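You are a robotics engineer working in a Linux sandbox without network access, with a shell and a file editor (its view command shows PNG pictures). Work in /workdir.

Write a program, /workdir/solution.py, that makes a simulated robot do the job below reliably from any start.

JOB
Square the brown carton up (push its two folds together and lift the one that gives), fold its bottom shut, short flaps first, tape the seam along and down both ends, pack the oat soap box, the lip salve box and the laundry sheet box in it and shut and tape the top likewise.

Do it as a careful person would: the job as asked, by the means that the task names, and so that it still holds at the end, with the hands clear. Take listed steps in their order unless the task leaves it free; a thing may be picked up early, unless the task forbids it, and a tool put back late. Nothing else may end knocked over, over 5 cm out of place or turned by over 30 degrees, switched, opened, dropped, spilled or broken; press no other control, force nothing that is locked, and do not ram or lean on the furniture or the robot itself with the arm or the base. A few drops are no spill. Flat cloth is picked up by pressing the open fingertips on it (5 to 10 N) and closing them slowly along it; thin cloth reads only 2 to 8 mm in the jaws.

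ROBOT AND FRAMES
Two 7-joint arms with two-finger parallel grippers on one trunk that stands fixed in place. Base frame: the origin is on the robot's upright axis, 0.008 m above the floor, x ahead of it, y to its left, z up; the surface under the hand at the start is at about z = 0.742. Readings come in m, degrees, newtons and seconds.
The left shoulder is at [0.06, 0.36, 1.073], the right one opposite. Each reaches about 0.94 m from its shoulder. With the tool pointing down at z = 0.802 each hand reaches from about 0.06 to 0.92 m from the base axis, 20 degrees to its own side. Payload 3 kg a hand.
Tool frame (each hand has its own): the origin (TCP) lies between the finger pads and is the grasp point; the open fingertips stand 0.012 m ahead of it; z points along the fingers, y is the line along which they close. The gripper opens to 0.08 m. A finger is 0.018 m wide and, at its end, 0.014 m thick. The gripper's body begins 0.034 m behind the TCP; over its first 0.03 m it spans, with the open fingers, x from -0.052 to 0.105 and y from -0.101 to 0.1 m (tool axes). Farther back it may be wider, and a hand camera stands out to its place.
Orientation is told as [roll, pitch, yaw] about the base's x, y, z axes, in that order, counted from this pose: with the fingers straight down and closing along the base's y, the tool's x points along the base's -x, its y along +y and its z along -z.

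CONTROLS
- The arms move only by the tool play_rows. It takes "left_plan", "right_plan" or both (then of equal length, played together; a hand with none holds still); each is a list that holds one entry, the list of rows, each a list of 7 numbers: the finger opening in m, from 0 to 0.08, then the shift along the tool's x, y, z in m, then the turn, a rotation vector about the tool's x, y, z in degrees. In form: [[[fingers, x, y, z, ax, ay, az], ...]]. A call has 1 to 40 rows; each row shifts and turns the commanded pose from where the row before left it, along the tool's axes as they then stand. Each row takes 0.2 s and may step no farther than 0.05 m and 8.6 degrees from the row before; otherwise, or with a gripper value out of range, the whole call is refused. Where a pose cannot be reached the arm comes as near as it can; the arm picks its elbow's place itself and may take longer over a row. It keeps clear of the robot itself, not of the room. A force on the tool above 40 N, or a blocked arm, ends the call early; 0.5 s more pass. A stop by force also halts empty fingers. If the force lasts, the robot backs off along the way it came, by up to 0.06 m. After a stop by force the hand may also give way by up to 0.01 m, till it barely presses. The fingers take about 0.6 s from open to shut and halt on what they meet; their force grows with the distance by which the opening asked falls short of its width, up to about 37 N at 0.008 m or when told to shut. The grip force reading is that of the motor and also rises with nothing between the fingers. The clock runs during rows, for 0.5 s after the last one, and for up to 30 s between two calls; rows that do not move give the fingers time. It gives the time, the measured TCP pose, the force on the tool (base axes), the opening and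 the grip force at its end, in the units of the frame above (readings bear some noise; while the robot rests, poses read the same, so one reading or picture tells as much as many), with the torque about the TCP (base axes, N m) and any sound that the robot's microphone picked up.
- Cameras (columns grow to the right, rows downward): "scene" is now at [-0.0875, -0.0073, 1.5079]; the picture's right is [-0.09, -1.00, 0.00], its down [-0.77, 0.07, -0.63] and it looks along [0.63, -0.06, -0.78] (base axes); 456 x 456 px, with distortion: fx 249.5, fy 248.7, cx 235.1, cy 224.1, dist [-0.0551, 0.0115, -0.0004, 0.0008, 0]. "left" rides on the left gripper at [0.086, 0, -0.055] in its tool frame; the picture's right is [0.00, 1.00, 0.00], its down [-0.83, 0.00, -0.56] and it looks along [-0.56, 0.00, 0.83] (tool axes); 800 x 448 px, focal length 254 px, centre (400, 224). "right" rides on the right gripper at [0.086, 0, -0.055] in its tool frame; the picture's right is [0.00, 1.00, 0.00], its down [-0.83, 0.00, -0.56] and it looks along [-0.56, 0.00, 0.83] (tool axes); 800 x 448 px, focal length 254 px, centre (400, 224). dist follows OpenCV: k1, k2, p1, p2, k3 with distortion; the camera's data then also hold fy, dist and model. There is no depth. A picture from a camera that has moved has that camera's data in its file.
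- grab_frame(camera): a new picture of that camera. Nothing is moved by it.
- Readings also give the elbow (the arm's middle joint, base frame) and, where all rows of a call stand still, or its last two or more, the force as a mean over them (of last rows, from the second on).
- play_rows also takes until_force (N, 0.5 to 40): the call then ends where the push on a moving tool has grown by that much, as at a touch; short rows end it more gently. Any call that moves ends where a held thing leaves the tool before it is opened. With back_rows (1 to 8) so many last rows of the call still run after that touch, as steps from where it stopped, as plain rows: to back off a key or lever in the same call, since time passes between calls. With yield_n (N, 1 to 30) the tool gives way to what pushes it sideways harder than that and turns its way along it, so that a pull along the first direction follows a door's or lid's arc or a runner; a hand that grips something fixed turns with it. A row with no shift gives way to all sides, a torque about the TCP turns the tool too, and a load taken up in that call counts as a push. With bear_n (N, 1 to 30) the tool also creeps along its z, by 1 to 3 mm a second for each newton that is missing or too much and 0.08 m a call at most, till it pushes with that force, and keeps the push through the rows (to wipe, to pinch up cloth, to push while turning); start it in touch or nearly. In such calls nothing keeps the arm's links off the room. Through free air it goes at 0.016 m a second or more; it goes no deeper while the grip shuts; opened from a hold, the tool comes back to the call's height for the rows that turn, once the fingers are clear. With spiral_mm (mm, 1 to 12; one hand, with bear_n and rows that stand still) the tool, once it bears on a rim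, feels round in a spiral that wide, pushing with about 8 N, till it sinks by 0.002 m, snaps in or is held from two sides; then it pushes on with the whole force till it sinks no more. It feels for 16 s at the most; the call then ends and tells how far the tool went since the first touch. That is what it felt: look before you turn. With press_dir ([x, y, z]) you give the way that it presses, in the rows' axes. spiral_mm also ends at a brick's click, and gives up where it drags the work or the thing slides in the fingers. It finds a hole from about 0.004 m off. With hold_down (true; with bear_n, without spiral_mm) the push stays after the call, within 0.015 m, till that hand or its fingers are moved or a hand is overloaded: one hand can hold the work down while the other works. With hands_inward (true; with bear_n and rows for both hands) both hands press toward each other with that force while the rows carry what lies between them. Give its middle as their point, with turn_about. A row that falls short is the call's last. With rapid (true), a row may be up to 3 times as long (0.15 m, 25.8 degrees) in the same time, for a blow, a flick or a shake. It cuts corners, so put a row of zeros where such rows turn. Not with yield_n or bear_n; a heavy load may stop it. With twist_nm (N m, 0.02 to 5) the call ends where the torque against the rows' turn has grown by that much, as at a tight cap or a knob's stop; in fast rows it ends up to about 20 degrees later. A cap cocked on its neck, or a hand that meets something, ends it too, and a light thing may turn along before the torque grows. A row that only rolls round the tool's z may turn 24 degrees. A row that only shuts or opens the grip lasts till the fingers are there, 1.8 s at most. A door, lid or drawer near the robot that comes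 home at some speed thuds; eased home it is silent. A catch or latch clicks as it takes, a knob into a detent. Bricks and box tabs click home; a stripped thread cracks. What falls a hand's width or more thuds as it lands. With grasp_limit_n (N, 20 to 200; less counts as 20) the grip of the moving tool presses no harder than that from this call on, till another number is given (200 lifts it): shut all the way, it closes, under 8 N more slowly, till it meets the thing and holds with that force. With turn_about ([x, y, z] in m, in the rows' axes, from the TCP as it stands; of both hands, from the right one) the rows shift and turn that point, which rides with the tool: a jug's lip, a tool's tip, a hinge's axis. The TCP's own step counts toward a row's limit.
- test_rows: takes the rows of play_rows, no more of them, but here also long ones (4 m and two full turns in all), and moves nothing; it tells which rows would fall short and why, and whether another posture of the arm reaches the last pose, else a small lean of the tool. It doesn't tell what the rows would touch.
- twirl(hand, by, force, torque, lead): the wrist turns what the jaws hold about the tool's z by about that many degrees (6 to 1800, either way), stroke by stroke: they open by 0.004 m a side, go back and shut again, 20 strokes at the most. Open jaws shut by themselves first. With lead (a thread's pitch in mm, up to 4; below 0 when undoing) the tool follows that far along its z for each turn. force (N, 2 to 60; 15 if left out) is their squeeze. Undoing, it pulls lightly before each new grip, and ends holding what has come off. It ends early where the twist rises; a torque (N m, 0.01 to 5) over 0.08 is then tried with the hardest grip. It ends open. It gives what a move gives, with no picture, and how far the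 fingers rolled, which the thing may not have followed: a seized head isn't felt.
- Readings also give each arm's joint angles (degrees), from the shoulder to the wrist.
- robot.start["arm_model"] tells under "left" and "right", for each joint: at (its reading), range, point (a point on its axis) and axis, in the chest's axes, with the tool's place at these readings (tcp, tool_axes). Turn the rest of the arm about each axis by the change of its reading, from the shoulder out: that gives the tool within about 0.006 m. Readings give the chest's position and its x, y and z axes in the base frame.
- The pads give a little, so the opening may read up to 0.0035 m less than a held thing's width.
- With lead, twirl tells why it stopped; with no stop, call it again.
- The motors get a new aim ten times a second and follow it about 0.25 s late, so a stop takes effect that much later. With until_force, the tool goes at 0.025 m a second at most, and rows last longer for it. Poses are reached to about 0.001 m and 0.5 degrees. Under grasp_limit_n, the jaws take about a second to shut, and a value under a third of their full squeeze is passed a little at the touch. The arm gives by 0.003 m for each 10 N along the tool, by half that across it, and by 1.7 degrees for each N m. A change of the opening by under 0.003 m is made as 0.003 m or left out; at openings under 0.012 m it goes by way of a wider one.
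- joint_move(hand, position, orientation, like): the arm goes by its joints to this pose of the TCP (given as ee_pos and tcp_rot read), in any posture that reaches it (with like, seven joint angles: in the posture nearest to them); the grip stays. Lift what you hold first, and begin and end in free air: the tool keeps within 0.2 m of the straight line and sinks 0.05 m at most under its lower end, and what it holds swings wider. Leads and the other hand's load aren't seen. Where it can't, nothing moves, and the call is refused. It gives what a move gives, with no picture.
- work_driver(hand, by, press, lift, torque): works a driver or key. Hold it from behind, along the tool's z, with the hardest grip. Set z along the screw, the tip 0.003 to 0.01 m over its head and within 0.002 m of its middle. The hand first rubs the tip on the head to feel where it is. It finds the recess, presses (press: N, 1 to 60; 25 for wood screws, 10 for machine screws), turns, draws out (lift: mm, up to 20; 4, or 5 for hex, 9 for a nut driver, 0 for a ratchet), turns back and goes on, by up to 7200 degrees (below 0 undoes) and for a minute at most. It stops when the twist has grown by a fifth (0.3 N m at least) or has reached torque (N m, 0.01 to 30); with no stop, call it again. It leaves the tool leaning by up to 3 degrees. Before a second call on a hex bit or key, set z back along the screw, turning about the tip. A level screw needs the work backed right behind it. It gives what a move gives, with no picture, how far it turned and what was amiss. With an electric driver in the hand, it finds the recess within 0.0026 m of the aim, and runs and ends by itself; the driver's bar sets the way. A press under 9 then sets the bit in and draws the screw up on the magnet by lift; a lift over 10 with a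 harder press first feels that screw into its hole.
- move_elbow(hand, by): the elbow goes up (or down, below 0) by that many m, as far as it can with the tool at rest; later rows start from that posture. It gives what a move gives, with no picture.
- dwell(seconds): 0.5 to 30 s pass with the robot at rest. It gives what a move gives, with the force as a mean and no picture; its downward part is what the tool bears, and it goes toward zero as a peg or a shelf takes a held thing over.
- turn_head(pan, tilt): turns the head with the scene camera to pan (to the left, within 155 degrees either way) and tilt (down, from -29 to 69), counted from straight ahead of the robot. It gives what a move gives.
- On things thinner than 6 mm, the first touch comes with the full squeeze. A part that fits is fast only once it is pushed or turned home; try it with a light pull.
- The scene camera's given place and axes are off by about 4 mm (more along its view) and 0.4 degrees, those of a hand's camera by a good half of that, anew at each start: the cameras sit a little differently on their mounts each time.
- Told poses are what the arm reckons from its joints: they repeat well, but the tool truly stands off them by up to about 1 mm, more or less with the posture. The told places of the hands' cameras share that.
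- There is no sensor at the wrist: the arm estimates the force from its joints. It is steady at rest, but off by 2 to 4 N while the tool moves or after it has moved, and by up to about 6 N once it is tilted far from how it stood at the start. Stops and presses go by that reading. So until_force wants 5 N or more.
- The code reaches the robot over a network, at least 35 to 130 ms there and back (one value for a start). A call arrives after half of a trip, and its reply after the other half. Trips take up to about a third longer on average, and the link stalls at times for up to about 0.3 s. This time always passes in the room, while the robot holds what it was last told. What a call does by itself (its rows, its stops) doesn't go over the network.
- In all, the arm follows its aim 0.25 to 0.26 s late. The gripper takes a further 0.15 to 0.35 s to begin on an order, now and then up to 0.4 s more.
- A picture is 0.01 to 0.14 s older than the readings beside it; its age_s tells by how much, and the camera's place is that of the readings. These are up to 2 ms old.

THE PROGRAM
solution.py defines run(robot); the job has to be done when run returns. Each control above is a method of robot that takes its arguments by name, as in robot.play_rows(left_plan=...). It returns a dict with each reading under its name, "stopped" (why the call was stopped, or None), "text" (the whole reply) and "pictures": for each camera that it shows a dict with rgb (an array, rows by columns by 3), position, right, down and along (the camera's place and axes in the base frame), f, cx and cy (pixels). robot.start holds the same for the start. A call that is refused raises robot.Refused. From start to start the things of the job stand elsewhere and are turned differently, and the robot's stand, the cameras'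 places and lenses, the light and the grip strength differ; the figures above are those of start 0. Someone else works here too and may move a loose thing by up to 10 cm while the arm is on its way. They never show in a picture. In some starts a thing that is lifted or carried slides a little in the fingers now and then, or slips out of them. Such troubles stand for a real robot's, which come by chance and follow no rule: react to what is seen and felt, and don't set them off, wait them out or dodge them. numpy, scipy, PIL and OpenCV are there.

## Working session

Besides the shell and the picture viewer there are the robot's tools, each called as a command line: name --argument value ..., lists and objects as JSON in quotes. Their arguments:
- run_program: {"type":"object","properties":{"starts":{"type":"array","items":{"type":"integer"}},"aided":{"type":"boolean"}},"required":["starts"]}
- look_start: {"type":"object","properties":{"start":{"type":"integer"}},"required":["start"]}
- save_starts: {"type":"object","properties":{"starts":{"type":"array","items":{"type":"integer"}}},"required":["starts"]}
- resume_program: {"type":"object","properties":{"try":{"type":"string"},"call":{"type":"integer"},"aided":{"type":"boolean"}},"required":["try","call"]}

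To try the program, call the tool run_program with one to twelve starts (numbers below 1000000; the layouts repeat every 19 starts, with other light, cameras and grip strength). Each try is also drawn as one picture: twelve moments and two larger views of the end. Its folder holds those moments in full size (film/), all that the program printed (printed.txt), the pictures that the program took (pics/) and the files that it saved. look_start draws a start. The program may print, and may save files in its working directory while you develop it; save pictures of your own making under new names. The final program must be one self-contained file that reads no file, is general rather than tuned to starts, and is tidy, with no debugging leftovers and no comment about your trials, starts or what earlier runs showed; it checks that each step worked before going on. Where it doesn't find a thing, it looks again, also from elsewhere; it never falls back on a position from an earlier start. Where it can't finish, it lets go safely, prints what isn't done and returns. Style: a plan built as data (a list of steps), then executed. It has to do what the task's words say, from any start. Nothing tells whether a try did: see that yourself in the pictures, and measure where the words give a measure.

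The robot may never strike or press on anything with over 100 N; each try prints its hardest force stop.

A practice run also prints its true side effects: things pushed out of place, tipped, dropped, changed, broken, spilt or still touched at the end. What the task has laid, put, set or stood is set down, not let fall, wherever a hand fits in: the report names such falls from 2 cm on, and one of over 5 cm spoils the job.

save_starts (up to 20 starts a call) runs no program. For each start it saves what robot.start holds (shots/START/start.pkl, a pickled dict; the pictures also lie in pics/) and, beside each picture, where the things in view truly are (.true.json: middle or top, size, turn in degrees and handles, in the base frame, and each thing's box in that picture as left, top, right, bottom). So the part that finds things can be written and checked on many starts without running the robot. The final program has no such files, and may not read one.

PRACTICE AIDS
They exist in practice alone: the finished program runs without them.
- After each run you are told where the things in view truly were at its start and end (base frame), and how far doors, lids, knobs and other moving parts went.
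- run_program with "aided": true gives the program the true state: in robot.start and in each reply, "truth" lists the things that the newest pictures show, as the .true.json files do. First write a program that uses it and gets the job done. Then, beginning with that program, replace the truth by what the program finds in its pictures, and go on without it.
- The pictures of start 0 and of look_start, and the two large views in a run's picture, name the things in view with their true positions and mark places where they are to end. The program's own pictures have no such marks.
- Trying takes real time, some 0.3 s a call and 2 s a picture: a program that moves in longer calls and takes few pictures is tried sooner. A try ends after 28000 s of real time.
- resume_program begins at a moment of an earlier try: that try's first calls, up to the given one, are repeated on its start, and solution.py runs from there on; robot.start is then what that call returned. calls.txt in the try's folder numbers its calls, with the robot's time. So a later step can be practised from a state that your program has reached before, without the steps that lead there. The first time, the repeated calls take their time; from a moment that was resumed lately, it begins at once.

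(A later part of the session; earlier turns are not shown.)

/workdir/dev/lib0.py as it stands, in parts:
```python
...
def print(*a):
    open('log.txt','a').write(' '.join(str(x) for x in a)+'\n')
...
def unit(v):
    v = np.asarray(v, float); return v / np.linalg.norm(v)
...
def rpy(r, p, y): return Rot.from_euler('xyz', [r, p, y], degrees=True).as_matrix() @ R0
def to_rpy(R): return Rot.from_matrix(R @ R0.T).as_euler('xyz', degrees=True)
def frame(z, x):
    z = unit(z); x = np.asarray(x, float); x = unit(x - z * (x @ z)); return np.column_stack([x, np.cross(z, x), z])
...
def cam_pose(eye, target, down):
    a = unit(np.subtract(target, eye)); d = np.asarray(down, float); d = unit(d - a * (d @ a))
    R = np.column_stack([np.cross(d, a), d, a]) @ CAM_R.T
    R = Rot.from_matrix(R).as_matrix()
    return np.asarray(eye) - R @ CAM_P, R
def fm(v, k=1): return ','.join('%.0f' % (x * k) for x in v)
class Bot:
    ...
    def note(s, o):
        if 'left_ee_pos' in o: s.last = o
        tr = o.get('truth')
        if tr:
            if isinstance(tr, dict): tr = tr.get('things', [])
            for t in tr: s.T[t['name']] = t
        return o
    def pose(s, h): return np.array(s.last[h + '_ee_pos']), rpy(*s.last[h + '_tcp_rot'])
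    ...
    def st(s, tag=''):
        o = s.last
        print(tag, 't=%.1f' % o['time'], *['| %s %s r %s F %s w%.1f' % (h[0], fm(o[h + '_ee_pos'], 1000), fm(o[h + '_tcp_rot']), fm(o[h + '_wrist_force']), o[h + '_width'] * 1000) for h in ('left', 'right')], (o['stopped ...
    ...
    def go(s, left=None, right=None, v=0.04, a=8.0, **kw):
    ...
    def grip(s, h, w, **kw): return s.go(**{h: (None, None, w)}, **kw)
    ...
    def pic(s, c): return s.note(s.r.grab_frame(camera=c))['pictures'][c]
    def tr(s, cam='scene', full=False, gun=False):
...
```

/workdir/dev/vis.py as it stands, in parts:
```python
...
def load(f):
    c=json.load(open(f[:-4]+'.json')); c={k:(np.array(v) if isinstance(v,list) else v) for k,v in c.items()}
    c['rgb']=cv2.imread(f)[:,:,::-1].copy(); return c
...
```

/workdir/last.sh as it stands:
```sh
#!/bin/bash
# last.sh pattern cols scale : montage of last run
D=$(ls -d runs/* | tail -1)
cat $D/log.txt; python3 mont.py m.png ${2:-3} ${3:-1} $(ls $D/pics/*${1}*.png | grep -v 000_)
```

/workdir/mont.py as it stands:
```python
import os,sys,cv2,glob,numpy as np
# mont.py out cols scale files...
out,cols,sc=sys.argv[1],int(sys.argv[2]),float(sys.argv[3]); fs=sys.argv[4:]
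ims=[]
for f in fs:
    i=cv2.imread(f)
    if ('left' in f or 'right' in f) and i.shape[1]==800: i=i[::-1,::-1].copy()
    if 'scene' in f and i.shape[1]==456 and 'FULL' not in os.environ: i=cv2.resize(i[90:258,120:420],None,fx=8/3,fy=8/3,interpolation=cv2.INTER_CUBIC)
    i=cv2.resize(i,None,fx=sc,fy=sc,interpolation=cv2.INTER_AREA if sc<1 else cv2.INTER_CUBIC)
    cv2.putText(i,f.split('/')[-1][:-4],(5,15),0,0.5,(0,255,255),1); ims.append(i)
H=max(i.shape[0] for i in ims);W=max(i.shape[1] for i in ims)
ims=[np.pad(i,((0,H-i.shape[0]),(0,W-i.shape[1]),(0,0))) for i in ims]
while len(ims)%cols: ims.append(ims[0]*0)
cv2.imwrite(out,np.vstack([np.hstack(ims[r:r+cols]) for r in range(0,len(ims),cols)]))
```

```bash
cd /workdir; ./last.sh "" 4 0.45
```

```text
    bb=0 bf=0 bl=0 br=-0 tb=0 tf=0 tl=0 tr=-0 wb=80.2 wl=99.8 wr=99.8 ('bro', [0.638, -0.187, 0.744], -86.0, 0)
 t=38.6 | l 624,-20,756 r 0,-9,-86 F 2,1,2 w80.0 | r 649,-301,907 r 0,-13,94 F 1,-0,2 w80.0 
    bb=0 bf=0 bl=0 br=-0 tb=0 tf=0.1 tl=0 tr=-0 wb=88.7 wl=91.3 wr=91.3 ('bro', [0.637, -0.184, 0.744], -86.0, 0)
 t=40.5 | l 621,10,786 r 0,-9,-86 F 2,1,1 w80.0 | r 652,-351,936 r 0,-13,94 F -1,-0,-2 w80.0 
    bb=0 bf=0 bl=0 br=-0 tb=0 tl=0 tr=-0 wb=140.3 wl=39.7 wr=39.7 ('bro', [0.636, -0.165, 0.744], -85.0, 0)
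    bb=0 bl=0 br=-0 tb=0 tl=0 tr=-0 wb=140.3 wl=39.7 wr=39.7 ('bro', [0.636, -0.165, 0.744], -85.0, 0)
[ 0.645 -0.28   0.846]
 t=69.0 | l 636,-182,845 r 0,0,-86 F 1,1,2 w80.0 | r 656,-400,1036 r 0,-13,94 F 0,-2,-1 w80.0 
 t=69.7 | l 637,-182,842 r 0,0,-86 F 2,0,2 w80.0 | r 656,-400,1036 r 0,-13,94 F -0,-1,-1 w80.0 
    bb=0 bf=0 bl=0 br=-0 tb=0 tf=0.1 tl=0 tr=-0 wb=147.6 wl=32.4 wr=32.4 ('bro', [0.636, -0.161, 0.744], -86.0, 0)
{'name': 'brown carton back bottom flap', 'centre': [0.556, -0.293, 0.828], 'handles': [[0.529, -0.331, 0.828]], 'moves': 'turns', 'axis': [0.07, -1.0, 0.0], 'pivot': [0.594, -0.291, 0.828], 'now': 0.0, 'shut_open': [90.0, 0.0]}
 t=73.4 | l 637,-182,842 r 0,0,-86 F 1,0,1 w80.0 | r 550,-383,854 r 0,-34,5 F -3,0,-2 w0.0 
45 t=76.2 | l 637,-183,842 r 0,0,-86 F 1,1,0 w80.0 | r 551,-384,801 r 0,-34,5 F -2,-1,-2 w0.0 
    bb=0.5 bf=0 bl=0 br=-0 tb=0 tf=0.1 tl=0 tr=-0 wb=163.4 wl=16.6 wr=16.6 ('bro', [0.647, -0.15, 0.751], -88.0, 3)
0 t=79.0 | l 637,-182,842 r 0,0,-86 F 2,1,1 w80.0 | r 546,-384,844 r 0,-34,5 F -1,-1,-4 w0.0 
    bb=0.5 bf=0 bl=0 br=-0 tb=0 tf=0.1 tl=0 tr=-0 wb=160.3 wl=19.7 wr=19.7 ('bro', [0.647, -0.15, 0.744], -89.0, 0)
90 t=81.9 | l 637,-182,842 r 0,0,-86 F 1,1,2 w80.0 | r 585,-380,773 r 0,-34,5 F -3,0,-0 w0.0 
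    bb=1 bf=0 bl=0 br=-0 tb=0 tf=0.1 tl=0 tr=0 wb=164.9 wl=15.1 wr=15.1 ('bro', [0.646, -0.128, 0.773], -80.0, 15)
0 t=84.7 | l 637,-182,842 r 0,0,-86 F 2,2,3 w80.0 | r 546,-383,844 r 0,-34,5 F -1,-0,-4 w0.0 
    bb=1 bf=0 bl=0 br=-0 tb=0 tf=0.1 tl=0 tr=0 wb=162.7 wl=17.3 wr=17.3 ('bro', [0.659, -0.128, 0.744], -87.0, 0)
120 t=87.6 | l 637,-182,842 r 0,0,-86 F 1,1,2 w80.0 | r 615,-378,772 r 0,-34,5 F -3,-1,-2 w0.0 
    bb=1 bf=0 bl=0 br=0 tb=0 tf=0.1 tl=0 tr=0 wb=164 wl=16 wr=16 ('bro', [0.642, -0.103, 0.772], -70.0, 15)
0 t=90.4 | l 637,-182,842 r 0,0,-86 F 2,0,1 w80.0 | r 546,-383,844 r 0,-34,5 F -1,0,-4 w0.0 
    bb=1 bf=-0 bl=0 br=-0 tb=0 tf=0 tl=0 tr=0 wb=163.2 wl=16.8 wr=16.8 ('bro', [0.663, -0.102, 0.744], -81.0, 0)
    bb=1 bf=-0 bl=0 br=-0 tb=0 tf=0 tl=0 tr=0 wb=163.2 wl=16.8 wr=16.8 ('bro', [0.663, -0.102, 0.744], -81.0, 0)
```

View /workdir/m.png

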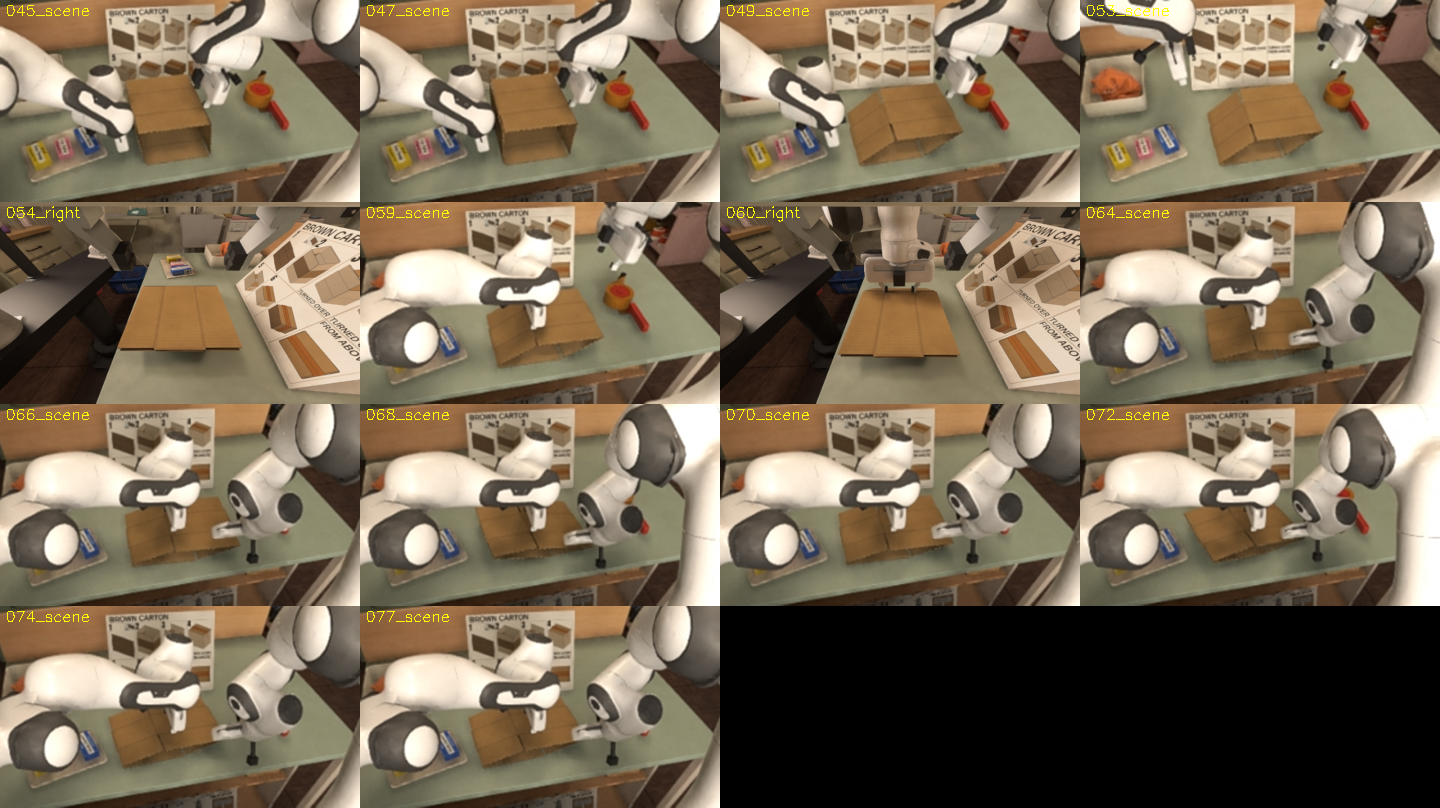

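```bash
cd /workdir; cat > dev/kin.py <<'E'
class Arm:
    def __init__(s, m, chest):
        s.at = np.radians(m['at']); s.lo, s.hi = np.radians(m['range']).T
        s.pt = np.array(m['point']) + chest; s.ax = np.array([unit(a) for a in m['axis']])
        s.tcp = np.array(m['tcp']) + chest; s.R = Rot.from_matrix(np.array(m['tool_axes']).T).as_matrix()
        s.K = np.array([np.cross(np.eye(3), a) for a in s.ax]); s.K2 = s.K @ s.K
    def fk(s, q):
        q = np.atleast_2d(q); n = len(q); R = np.tile(np.eye(3), (n, 1, 1)); t = np.zeros((n, 3)); P = []; A = []
        for i in range(7):
            P.append(R @ s.pt[i] + t); A.append(R @ s.ax[i]); d = (q[:, i] - s.at[i])[:, None, None]
            R = R @ (np.eye(3) + np.sin(d) * s.K[i] + (1 - np.cos(d)) * s.K2[i]); t = P[-1] - R @ s.pt[i]
        return R @ s.tcp + t, R @ s.R, np.stack(P, 1), np.stack(A, 1)
    def ik(s, p, R, q, it=40, centre=0.1):
        q = np.atleast_2d(q).copy(); mid = (s.lo + s.hi) / 2; half = (s.hi - s.lo) / 2
        for k in range(it):
            x, X, P, A = s.fk(q)
            e = np.hstack([p - x, 0.3 * Rot.from_matrix(R @ X.transpose(0, 2, 1)).as_rotvec()])
            if k == it - 1: break
            J = np.concatenate([np.cross(A, x[:, None] - P), 0.3 * A], 2).transpose(0, 2, 1)
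            g = -centre * ((q - mid) / half) ** 5 * (k < it - 5)
            d = g + (J.transpose(0, 2, 1) @ np.linalg.solve(J @ J.transpose(0, 2, 1) + 2e-4 * np.eye(6), (e - (J @ g[..., None])[..., 0])[..., None]))[..., 0]
            q = np.clip(q + d / np.maximum(1, np.abs(d).max(1, keepdims=True) / 0.4), s.lo, s.hi)
        return q, np.linalg.norm(e, axis=1)
    def margin(s, q): return np.degrees(np.minimum(q - s.lo, s.hi - q).min(-1))
    def postures(s, p, R, n=40):
        rng = np.random.default_rng(0); q = rng.uniform(s.lo, s.hi, (n, 7)); q[:, [0, 2]] *= 0.35; q[:, 1] = np.abs(q[:, 1]) * 0.6
        q, e = s.ik(p, R, q, 60); q = q[e < 0.001]
        return q[np.argsort(-s.margin(q))]
    def follow(s, path, q):
        m = np.full(len(q), 180.0); Q = []
        for p, R in path:
            q, e = s.ik(p, R, q, 10); m = np.minimum(m, np.where(e < 0.002, s.margin(q), -1000 * e)); Q.append(q)
        return m, np.stack(Q, 1)
E
cat > dev/off.py <<'E'
import pickle,builtins
exec(open('/workdir/dev/lib0.py').read()); exec(open('/workdir/dev/kin.py').read()); print=builtins.print
S=pickle.load(open('/workdir/shots/0/start.pkl','rb'))
AR={h:Arm(S['arm_model'][h],np.array(S['chest position'])) for h in ('left','right')}
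E
python3 - <<'E'
exec(open('dev/off.py').read())
a=AR['right']
print(a.fk(np.radians([12.4, 30.6, -1.2, 94.4, -13.6, 23.6, 22.5]))[0], to_rpy(a.fk(np.radians([12.4, 30.6, -1.2, 94.4, -13.6, 23.6, 22.5]))[1][0]))
for az in (0,30,60,90,120):
  for z in (0.9,1.05):
    for xs in (1,-1):
        R=frame([np.cos(np.radians(az)),np.sin(np.radians(az)),0],xs*Z)
        q=a.postures(np.array([0.6,-0.2,z]),R)
        print(az,z,xs,len(q),*[fm(np.degrees(q[q[:,4]*sg>0][0])) if (q[:,4]*sg>0).any() else '-' for sg in (1,-1)])
E
```

```text
[[ 0.8218 -0.208   1.0196]] [  0.2058 -32.5203  -0.082 ]
0 0.9 1 24 -67,85,66,145,160,81,-72 74,31,-45,143,-146,66,10
0 0.9 -1 17 -70,93,66,145,156,77,102 -78,-67,112,138,-139,43,-140
0 1.05 1 18 - -35,-6,58,146,-152,54,-12
0 1.05 -1 10 - -26,-5,49,146,-152,55,-193
30 0.9 1 20 -53,41,56,142,147,62,-21 99,78,-66,146,-162,78,66
30 0.9 -1 19 -29,26,36,144,153,71,-187 100,82,-66,145,-160,77,-111
30 1.05 1 12 94,-24,-83,145,156,47,-8 -
30 1.05 -1 8 36,-4,-24,147,158,55,-168 -
60 0.9 1 27 -43,35,42,134,107,63,10 -65,93,58,115,-118,-27,-171
60 0.9 -1 25 -34,31,33,134,110,68,-168 -64,91,57,116,-114,-29,6
60 1.05 1 21 99,-55,-89,137,95,25,20 -71,81,72,125,-112,-21,-161
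60 1.05 -1 21 -34,4,35,140,114,70,-148 109,-83,-106,124,-118,-19,23
90 0.9 1 19 8,37,-14,117,91,99,27 -
90 0.9 -1 14 24,41,-33,117,99,109,-152 -
90 1.05 1 19 13,18,-20,122,89,98,41 -
90 1.05 -1 16 12,18,-19,122,89,98,-139 -
120 0.9 1 19 -5,49,1,91,62,110,35 -
120 0.9 -1 15 -8,49,5,91,60,109,-145 -
120 1.05 1 18 -13,34,10,96,63,113,46 -
120 1.05 -1 15 -13,34,10,96,63,113,-133 -
```

```bash
cd /workdir; cat > dev/e5.py <<'E'
def run(robot):
    b = Bot(robot)
    g=b.T['red tape gun']; h=np.array(g['handles'][0]); y=g['yaw']
    R=rpy(0,0,y); gx=0.056; h=h-R[:,0]*gx
    b.go(right=[(h+[0,0,0.08],R,0.06),(h,R)],left=[([0.64,-0.08,0.85],rpy(0,0,-86)),([0.64,-0.08,0.775],)]); b.st()
    b.grip('right',0.0); b.st()
    b.go(left=([0.64,-0.08,0.757],),v=0.003); b.st()
    b.go(right=[(h+[0,0,0.01],R),(h+[0,0,0.03],R),(h+[0,0,0.2],R)],v=0.02); b.note(robot.dwell(seconds=1)); b.st(); print(b.last['right_ft_torque']); b.tr('right',gun=1)
    b.note(robot.dwell(seconds=10)); b.tr('right',gun=1)
    rol=np.array([-(0.240-gx),-0.035,0])
    def G(x,z,al):
        al=np.radians(al); R=frame([0,1,0],[-np.cos(al),0,np.sin(al)]); return (np.array([x,-0.33,z])-R@rol,R)
    b.go(right=G(0.73,0.9,50),v=0.03,a=6); b.st(); print(b.last['right_joint angles']); b.tr('left',gun=1)
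    b.go(right=G(0.74,0.78,50),v=0.02); b.st()
    b.go(right=G(0.74,0.75,50),v=0.002,until_force=6); b.st(); b.tr('left',gun=1)
    p,R=b.pose('right'); z=(p+R@rol)[2]; print(z)
    z-=0.004
    b.go(right=G(0.74,z,50),v=0.002); b.st()
    for x in (0.72,0.68,0.62):
        b.go(right=G(x,z,50),v=0.006); b.st(x); b.tr('left',gun=1)
    b.go(right=G(0.60,z+0.02,50),v=0.006); b.st('up'); b.tr('left',gun=1)
    for al in (80,110,125,140,155):
        b.go(right=G(0.60,z+0.02+max(0,al-125)*0.0012,al),v=0.01,a=3); b.st(al); b.tr('left',gun=1)
    b.go(right=G(0.58,z+0.10,al),v=0.01,a=3); b.st(al); b.tr('left',gun=1)
    b.go(right=G(0.55,z+0.15,al),v=0.01,a=3); b.st(al); b.tr('left',gun=1)
E
cat dev/lib0.py dev/e5.py > solution.py
```

```text
(no output)
```

run_program --starts '[0]' --aided true

```text
start 0: the program ran to its end; ended at 53 s after 36 calls; force stops 0; side effects: care carton left is still touched; care carton left top is still touched; tape gun is still touched; picture: runs/009_start0/film.png
truly, at the start (base frame, m): brown carton middle [0.635, -0.165, 0.744], turned -86.0 degrees; oat soap box middle [0.562, 0.257, 0.762], turned -156.0 degrees; brown carton inside top [0.59, -0.168, 0.821], turned -86.0 degrees; lip salve box middle [0.592, 0.178, 0.757], turned -165.0 degrees; laundry sheet box middle [0.619, 0.103, 0.761], turned -158.0 degrees; brown carton back wall middle [0.646, -0.314, 0.753], turned to 178.0 degrees (shut 90.0, open 0.0); brown carton back bottom flap middle [0.558, -0.321, 0.753], turned to 0.0 degrees (shut 90.0, open 0.0); toiletries tray middle [0.59, 0.182, 0.747], turned -160.0 degrees; brown carton back top flap middle [0.735, -0.307, 0.753], turned to 0.0 degrees (shut 90.0, open 0.0);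 brown carton left wall middle [0.632, -0.13, 0.751], turned to 2.0 degrees (shut 90.0, open 0.0); brown carton front bottom flap middle [0.546, -0.171, 0.744], turned to 0.0 degrees (shut 90.0, open 0.0); brown carton left bottom flap middle [0.548, -0.136, 0.751], turned to 0.0 degrees (shut 90.0, open 0.0); brown carton front top flap middle [0.724, -0.158, 0.744], turned to 0.0 degrees (shut 90.0, open 0.0); brown carton left top flap middle [0.717, -0.123, 0.751], turned to 0.0 degrees (shut 90.0, open 0.0); carton leaflet middle [1.0, -0.207, 0.875], turned -89.0 degrees; red tape gun middle [0.753, -0.576, 0.771], turned 2.0 degrees
truly, at the end (base frame, m): brown carton middle [0.637, -0.167, 0.744], turned -86.0 degrees; oat soap box middle [0.562, 0.257, 0.762], turned -156.0 degrees; brown carton inside top [0.592, -0.17, 0.821], turned -86.0 degrees; lip salve box middle [0.592, 0.178, 0.757], turned -165.0 degrees; laundry sheet box middle [0.619, 0.103, 0.761], turned -158.0 degrees; brown carton left wall middle [0.634, -0.132, 0.751], turned to 2.0 degrees (shut 90.0, open 0.0); red tape gun middle [0.704, -0.331, 0.921], turned -180.0 degrees; brown carton left top flap middle [0.719, -0.126, 0.75], turned to 0.3 degrees (shut 90.0, open 0.0); brown carton left bottom flap middle [0.55, -0.138, 0.751], turned to 0.0 degrees (shut 90.0, open 0.0); brown carton front top flap middle [0.725, -0.161, 0.744], turned to 0.0 degrees (shut 90.0, open 0.0); brown carton front bottom flap middle [0.548, -0.173, 0.744], turned to 0.0 degrees (shut 90.0, open 0.0); brown carton back top flap middle [0.736, -0.31, 0.753], turned to 0.5 degrees (shut 90.0, open 0.0); brown carton back wall middle [0.647, -0.316, 0.753], turned to 178.0 degrees (shut 90.0, open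 0.0); brown carton back bottom flap middle [0.558, -0.322, 0.753], turned to 0.0 degrees (shut 90.0, open 0.0); toiletries tray middle [0.59, 0.182, 0.747], turned -160.0 degrees; carton leaflet middle [1.0, -0.207, 0.875], turned -89.0 degrees
truly, parts that move: brown carton back wall turns from 90 (shut) to 0 (open) degrees: 178 at the start, 178 to 178 on the way, 178 at the end; brown carton back bottom flap turns from 90 (shut) to 0 (open) degrees: 0 at the start, 0 to 0 on the way, 0 at the end; brown carton back top flap turns from 90 (shut) to 0 (open) degrees: 0 at the start, 0 to 0.5 on the way, 0.5 at the end; brown carton left wall turns from 90 (shut) to 0 (open) degrees: 2 at the start, 2 to 2 on the way, 2 at the end; brown carton front bottom flap turns from 90 (shut) to 0 (open) degrees: 0 at the start, 0 to 0 on the way, 0 at the end; brown carton left bottom flap turns from 90 (shut) to 0 (open) degrees: 0 at the start, 0 to 0 on the way, 0 at the end; brown carton front top flap turns from 90 (shut) to 0 (open) degrees: 0 at the start, 0 to 0 on the way, 0 at the end; brown carton left top flap turns from 90 (shut) to 0 (open) degrees: 0 at the start, 0 to 0.3 on the way, 0.3 at the end
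```

```bash
cd /workdir; ./last.sh "left" 4 0.5 | sed 's/^ *bb=.*(.bro/ (bro/'
```

```text
 t=3.3 | l 640,-80,774 r 0,-0,-86 F 0,1,2 w80.0 | r 716,-595,770 r 0,0,2 F -1,-0,-1 w60.0 
 t=4.7 | l 640,-80,774 r 0,-0,-86 F 1,0,2 w80.0 | r 716,-595,770 r -0,0,2 F -3,-0,-2 w22.0 
 t=6.5 | l 640,-80,762 r 0,-0,-86 F -1,3,13 w80.0 | r 715,-595,770 r -0,0,2 F -1,0,-2 w22.0 
 t=10.8 | l 640,-80,762 r 0,-0,-86 F -1,2,14 w80.0 | r 716,-595,971 r 0,0,2 F -1,-1,-7 w22.0 
[-0.04, 0.42, 0.06]
 (bro', [0.635, -0.165, 0.744], -86.0, 0) ('red', [0.753, -0.576, 0.972], 2.0, 0)
 (bro', [0.636, -0.165, 0.744], -86.0, 0) ('red', [0.753, -0.576, 0.972], 2.0, 0)
 t=25.5 | l 641,-81,762 r 0,-0,-86 F -0,2,13 w80.0 | r 639,-331,1063 r 90,50,0 F -2,-1,-3 w22.0 
[-29.6, 25.3, 12.2, 108.2, 73.7, 100.1, 6.4]
 (bro', [0.636, -0.165, 0.744], -86.0, 0) ('red', [0.676, -0.332, 1.045], 0.0, 90)
 t=27.6 | l 641,-81,762 r 0,-0,-86 F -1,1,13 w80.0 | r 649,-331,943 r 90,50,0 F -3,-1,-2 w22.0 
STOP stopped in row 12 (right hand): the force on the tool changed by as much as was asked; the commanded pose now 
 t=30.6 | l 641,-81,763 r 0,-0,-86 F -0,1,5 w80.0 | r 649,-330,924 r 90,49,-0 F -5,0,-1 w22.0 stopped in row 12 (right hand)
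 (bro', [0.636, -0.165, 0.744], -86.0, 0) ('red', [0.687, -0.331, 0.907], 0.0, 90)
0.7616798380055683
 t=31.7 | l 641,-81,764 r 0,-0,-86 F 0,2,6 w80.0 | r 649,-330,924 r 90,49,0 F -5,-1,4 w21.9 
0.72 t=33.1 | l 641,-81,763 r 0,-0,-86 F 1,1,6 w79.9 | r 630,-330,924 r 90,49,0 F -2,0,4 w21.9 
 (bro', [0.636, -0.165, 0.744], -86.0, 0) ('red', [0.667, -0.331, 0.906], 0.0, 90)
0.68 t=35.1 | l 641,-80,763 r 0,-0,-86 F 0,1,6 w79.9 | r 588,-330,924 r 90,49,0 F 0,2,4 w21.9 
 (bro', [0.636, -0.165, 0.744], -86.0, 0) ('red', [0.626, -0.331, 0.907], 0.0, 90)
0.62 t=37.8 | l 641,-80,763 r 0,-0,-86 F 0,2,6 w79.9 | r 528,-331,924 r 90,49,0 F -2,2,5 w21.9 
 (bro', [0.636, -0.165, 0.744], -86.0, 0) ('red', [0.566, -0.332, 0.907], 0.0, 90)
up t=39.4 | l 641,-81,763 r 0,-0,-86 F 0,1,5 w80.0 | r 508,-331,943 r 90,51,0 F -2,0,-3 w22.0 
 (bro', [0.636, -0.165, 0.744], -86.0, 0) ('red', [0.545, -0.331, 0.925], 0.0, 90)
80 t=42.1 | l 641,-81,763 r 0,-0,-86 F -1,2,6 w80.0 | r 602,-330,965 r 89,80,-1 F -5,1,-3 w22.0 
 (bro', [0.636, -0.166, 0.744], -86.0, 0) ('red', [0.626, -0.331, 0.931], -1.0, 90)
110 t=44.7 | l 641,-81,763 r 0,-0,-86 F -0,2,5 w80.0 | r 696,-330,938 r -90,70,179 F -3,0,-4 w22.0 
 (bro', [0.636, -0.166, 0.744], -86.0, 0) ('red', [0.698, -0.331, 0.896], 180.0, 90)
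125 t=46.4 | l 641,-81,763 r 0,-0,-86 F 0,1,4 w80.0 | r 733,-330,907 r -90,54,180 F -4,-0,-2 w22.0 
 (bro', [0.636, -0.166, 0.744], -86.0, 0) ('red', [0.725, -0.331, 0.866], 180.0, 90)
140 t=48.1 | l 641,-81,762 r 0,-0,-86 F 0,1,4 w80.0 | r 762,-330,886 r -90,39,-180 F -5,0,-2 w22.0 
    bf=0 bl=0 br=-0 tb=0.5 tf=0 tl=0.3 tr=-0.1 wb=178 wl=2 wr=2 ('bro', [0.637, -0.166, 0.744], -86.0, 0) ('red', [0.743, -0.331, 0.848], -180.0, 90)
155 t=49.8 | l 641,-81,764 r 0,-0,-86 F 1,1,4 w80.0 | r 781,-331,862 r -90,24,-180 F -2,-2,9 w21.9 
    bf=0 bl=0 br=-0 tb=0.5 tf=0 tl=0.3 tr=-0.1 wb=178 wl=2 wr=2 ('bro', [0.637, -0.167, 0.745], -86.0, 0) ('red', [0.753, -0.332, 0.831], -180.0, 90)
155 t=51.5 | l 641,-81,763 r 0,-0,-86 F 1,0,2 w80.0 | r 761,-330,902 r -90,24,-180 F -2,1,-5 w22.0 
 (bro', [0.637, -0.167, 0.744], -86.0, 0) ('red', [0.733, -0.331, 0.871], -180.0, 90)
155 t=53.3 | l 641,-81,763 r 0,-0,-86 F 1,0,2 w80.0 | r 731,-330,952 r -90,24,180 F -3,0,-4 w22.0 
 (bro', [0.637, -0.167, 0.744], -86.0, 0) ('red', [0.704, -0.332, 0.921], -180.0, 90)
```

View /workdir/m.png

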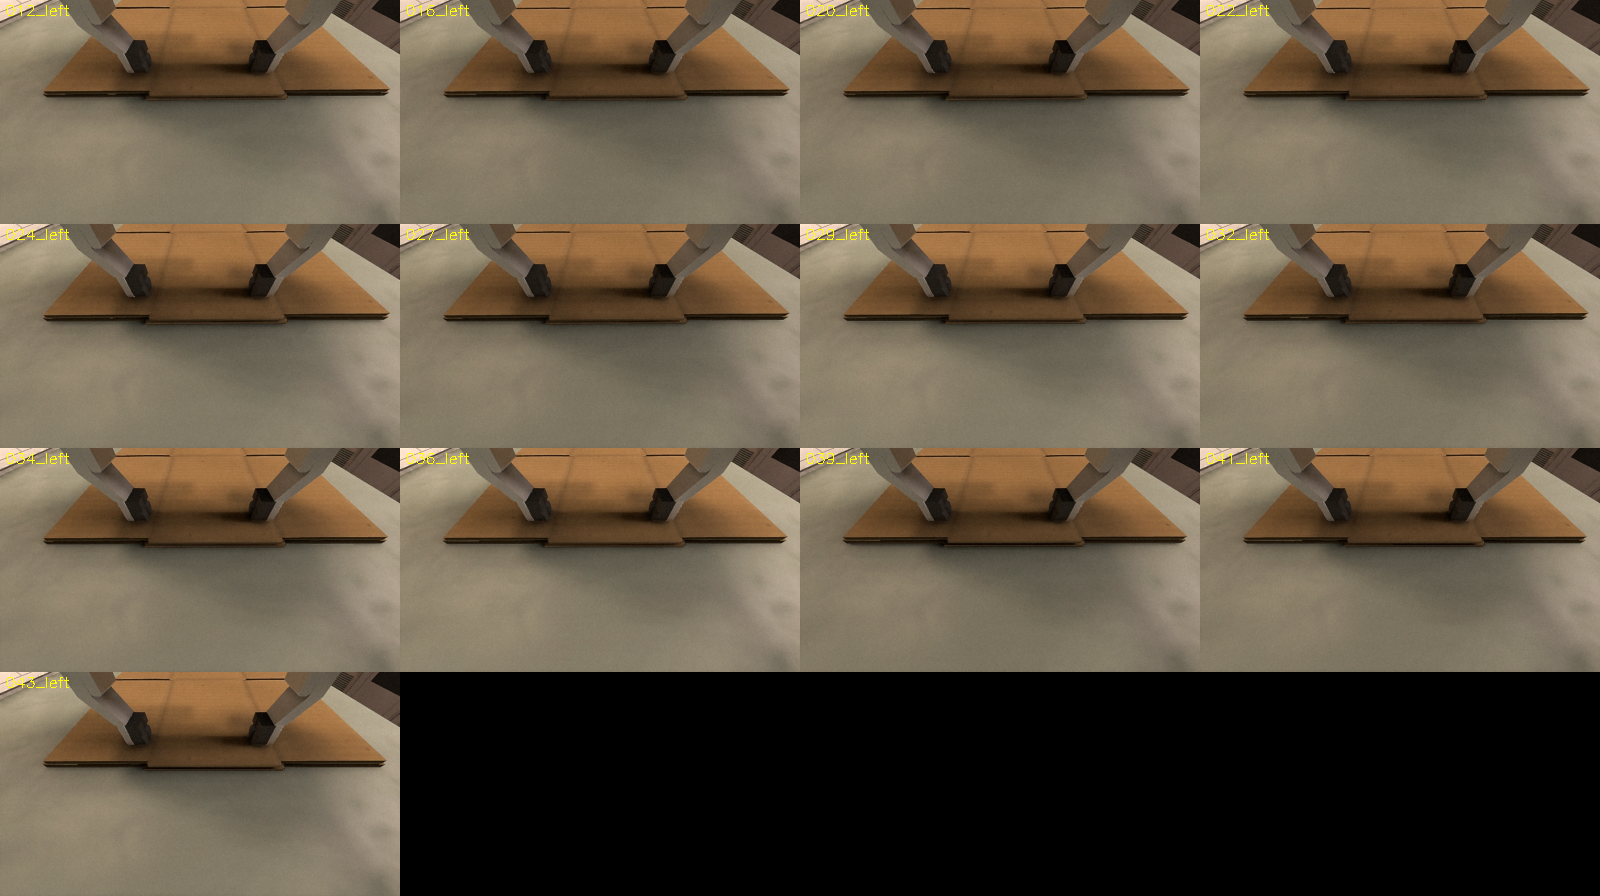

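```bash
cd /workdir; ls runs/009_start0/film; python3 - <<'E'
import cv2,glob,numpy as np
fs=sorted(glob.glob('runs/009_start0/film/*'))
ims=[cv2.imread(f) for f in fs]; print([i.shape for i in ims])
ims=[cv2.resize(i[int(i.shape[0]*.3):int(i.shape[0]*.55),int(i.shape[1]*.45):int(i.shape[1]*.8)],(480,343),interpolation=cv2.INTER_CUBIC) for i in ims[6:12]]
cv2.imwrite('m.png',np.vstack([np.hstack(ims[:3]),np.hstack(ims[3:])]))
E
```

```text
00_0s.png
01_6s.png
02_6s.png
03_21s.png
04_28s.png
05_33s.png
06_33s.png
07_39s.png
08_45s.png
09_50s.png
10_50s.png
11_53s.png
[(400, 640, 3), (400, 640, 3), (400, 640, 3), (400, 640, 3), (400, 640, 3), (400, 640, 3), (400, 640, 3), (400, 640, 3), (400, 640, 3), (400, 640, 3), (400, 640, 3), (400, 640, 3)]
```

View /workdir/m.png

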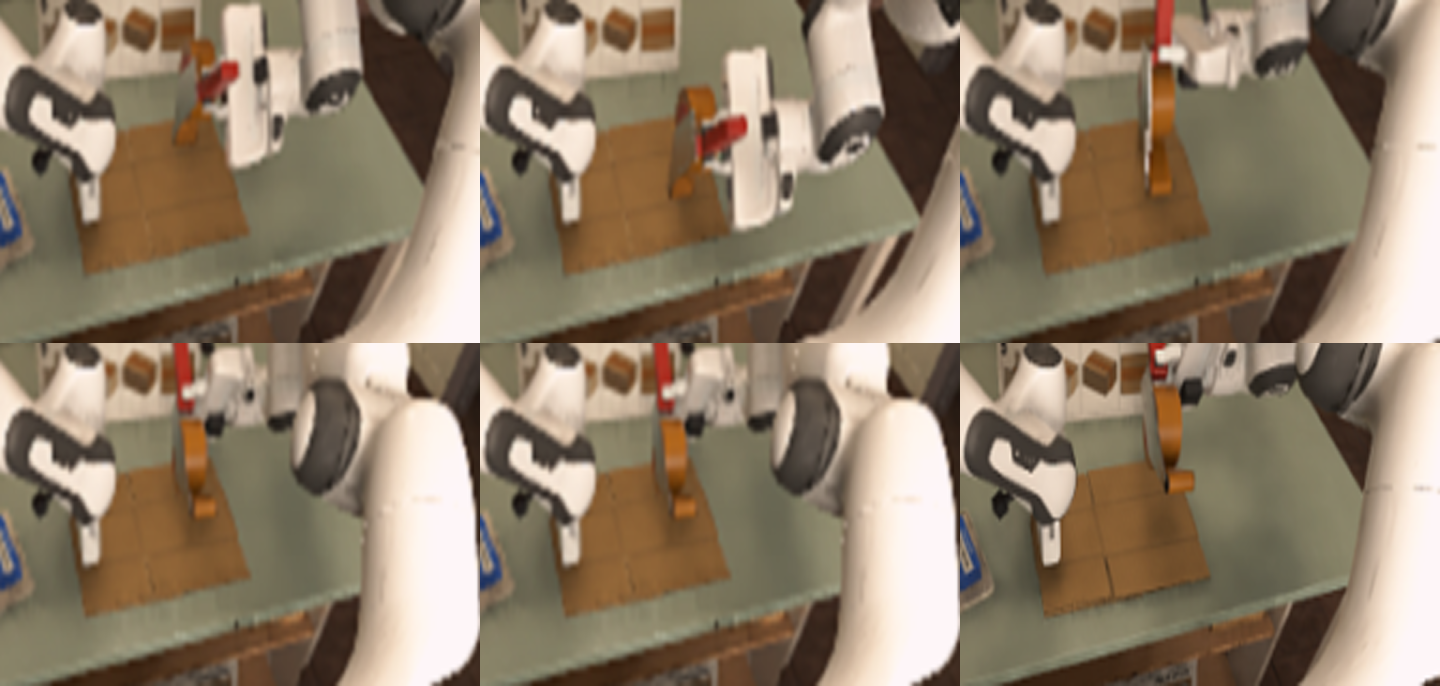

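```bash
cd /workdir; grep -n "25.5" runs/009_start0/calls.txt; cat > dev/e5.py <<'E'
def run(robot):
    b = Bot(robot); gx=0.056
    rol=np.array([-(0.240-gx),-0.035,0])
    def G(x,y,z,al):
        al=np.radians(al); R=frame([0,1,0],[-np.cos(al),0,np.sin(al)]); return (np.array([x,y,z])-R@rol,R)
    b.go(left=[([0.64,-0.05,0.9],),cam_pose([0.64,0.08,0.92],[0.64,-0.16,0.76],[0,0,1])])
    for (x0,x1,y,al,dz) in ((0.66,0.58,-0.131,70,0.005),(0.60,0.69,-0.128,90,0.005),(0.68,0.60,-0.24,90,0.011),(0.68,0.60,-0.30,28,0.011)):
        z=0.766
        b.go(right=[G(x0,y,0.83,al),G(x0,y,0.78,al)],v=0.02)
        b.go(right=G(x0,y,z-dz,al),v=0.002); b.note(robot.dwell(seconds=1.5)); b.st(); b.pic('left')
        b.go(right=G(x1,y,z-dz,al),v=0.004); b.st(); b.pic('left')
        b.go(right=G(x1,y,0.83,al),v=0.01); b.st(); b.pic('left')
E
cat dev/lib0.py dev/e5.py > solution.py
```

```text
9:9 25.5 s play_rows
```

resume_program --try "009_start0" --call 9 --aided true

```text
start 0: the program ran to its end; ended at 86 s after 33 calls; force stops 0; side effects: tape gun is still touched; picture: runs/010_start0/film.png
truly, at the start (base frame, m): brown carton middle [0.635, -0.165, 0.744], turned -86.0 degrees; oat soap box middle [0.562, 0.257, 0.762], turned -156.0 degrees; brown carton inside top [0.59, -0.168, 0.821], turned -86.0 degrees; lip salve box middle [0.592, 0.178, 0.757], turned -165.0 degrees; laundry sheet box middle [0.619, 0.103, 0.761], turned -158.0 degrees; brown carton back wall middle [0.646, -0.314, 0.753], turned to 178.0 degrees (shut 90.0, open 0.0); brown carton back bottom flap middle [0.558, -0.321, 0.753], turned to 0.0 degrees (shut 90.0, open 0.0); toiletries tray middle [0.59, 0.182, 0.747], turned -160.0 degrees; brown carton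 back top flap middle [0.735, -0.307, 0.753], turned to 0.0 degrees (shut 90.0, open 0.0); brown carton left wall middle [0.632, -0.13, 0.751], turned to 2.0 degrees (shut 90.0, open 0.0); brown carton front bottom flap middle [0.546, -0.171, 0.744], turned to 0.0 degrees (shut 90.0, open 0.0); brown carton left bottom flap middle [0.548, -0.136, 0.751], turned to 0.0 degrees (shut 90.0, open 0.0); brown carton front top flap middle [0.724, -0.158, 0.744], turned to 0.0 degrees (shut 90.0, open 0.0); brown carton left top flap middle [0.717, -0.123, 0.751], turned to 0.0 degrees (shut 90.0, open 0.0); carton leaflet middle [1.0, -0.207, 0.875], turned -89.0 degrees; red tape gun middle [0.753, -0.576, 0.771], turned 2.0 degrees
truly, at the end (base frame, m): brown carton middle [0.635, -0.165, 0.744], turned -86.0 degrees; oat soap box middle [0.562, 0.257, 0.762], turned -156.0 degrees; brown carton inside top [0.591, -0.168, 0.821], turned -86.0 degrees; lip salve box middle [0.592, 0.178, 0.757], turned -165.0 degrees; laundry sheet box middle [0.619, 0.103, 0.761], turned -158.0 degrees; red tape gun middle [0.495, -0.301, 0.945], turned 0.0 degrees; brown carton left wall middle [0.633, -0.13, 0.751], turned to 2.0 degrees (shut 90.0, open 0.0); brown carton left top flap middle [0.717, -0.124, 0.75], turned to 0.4 degrees (shut 90.0, open 0.0); brown carton left bottom flap middle [0.548, -0.136, 0.751], turned to 0.0 degrees (shut 90.0, open 0.0); brown carton front top flap middle [0.724, -0.158, 0.744], turned to 0.0 degrees (shut 90.0, open 0.0); brown carton back bottom flap middle [0.558, -0.321, 0.753], turned to 0.0 degrees (shut 90.0, open 0.0); brown carton front bottom flap middle [0.547, -0.172, 0.744], turned to 0.0 degrees (shut 90.0, open 0.0); toiletries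 tray middle [0.59, 0.182, 0.747], turned -160.0 degrees; brown carton back wall middle [0.646, -0.314, 0.753], turned to 178.0 degrees (shut 90.0, open 0.0); brown carton back top flap middle [0.735, -0.308, 0.753], turned to 0.0 degrees (shut 90.0, open 0.0); carton leaflet middle [1.0, -0.207, 0.875], turned -89.0 degrees
truly, parts that move: brown carton back wall turns from 90 (shut) to 0 (open) degrees: 178 at the start, 178 to 178 on the way, 178 at the end; brown carton back bottom flap turns from 90 (shut) to 0 (open) degrees: 0 at the start, 0 to 0 on the way, 0 at the end; brown carton back top flap turns from 90 (shut) to 0 (open) degrees: 0 at the start, 0 to 0 on the way, 0 at the end; brown carton left wall turns from 90 (shut) to 0 (open) degrees: 2 at the start, 2 to 2 on the way, 2 at the end; brown carton front bottom flap turns from 90 (shut) to 0 (open) degrees: 0 at the start, 0 to 0 on the way, 0 at the end; brown carton left bottom flap turns from 90 (shut) to 0 (open) degrees: 0 at the start, 0 to 0 on the way, 0 at the end; brown carton front top flap turns from 90 (shut) to 0 (open) degrees: 0 at the start, 0 to 0 on the way, 0 at the end; brown carton left top flap turns from 90 (shut) to 0 (open) degrees: 0 at the start, 0 to 0.4 on the way, 0.4 at the end
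```

```bash
cd /workdir; ./last.sh "left" 3 0.65 | sed 's/^ *bb=.*(.bro/ (bro/; s/| l [^|]*//'
```

```text
 t=35.5 | r 631,-130,945 r 90,70,-0 F -3,0,-1 w22.0 
 t=40.2 | r 549,-130,945 r 90,70,-0 F -0,-0,-4 w22.0 
 t=42.2 | r 549,-130,1014 r 90,70,-0 F -4,1,-4 w22.0 
 t=49.1 | r 635,-127,944 r 1,90,-90 F -2,1,-2 w22.0 
 t=54.4 | r 725,-128,944 r -3,90,-93 F -3,0,-3 w22.0 
 t=56.4 | r 724,-127,1013 r -2,90,-92 F -3,0,-5 w22.0 
 t=64.2 | r 715,-240,946 r -60,90,-151 F -2,-1,13 w22.0 
 t=68.8 | r 635,-239,946 r -100,90,170 F -1,0,14 w22.0 
 t=71.1 | r 634,-239,1014 r -1,90,-92 F -2,0,-3 w22.0 
 t=79.2 | r 533,-300,875 r 90,26,-0 F -3,-0,4 w22.0 
 t=84.0 | r 454,-299,874 r 90,26,-0 F -1,1,4 w21.9 
 t=86.2 | r 453,-300,948 r 90,28,-0 F -3,-0,-6 w22.0 
```

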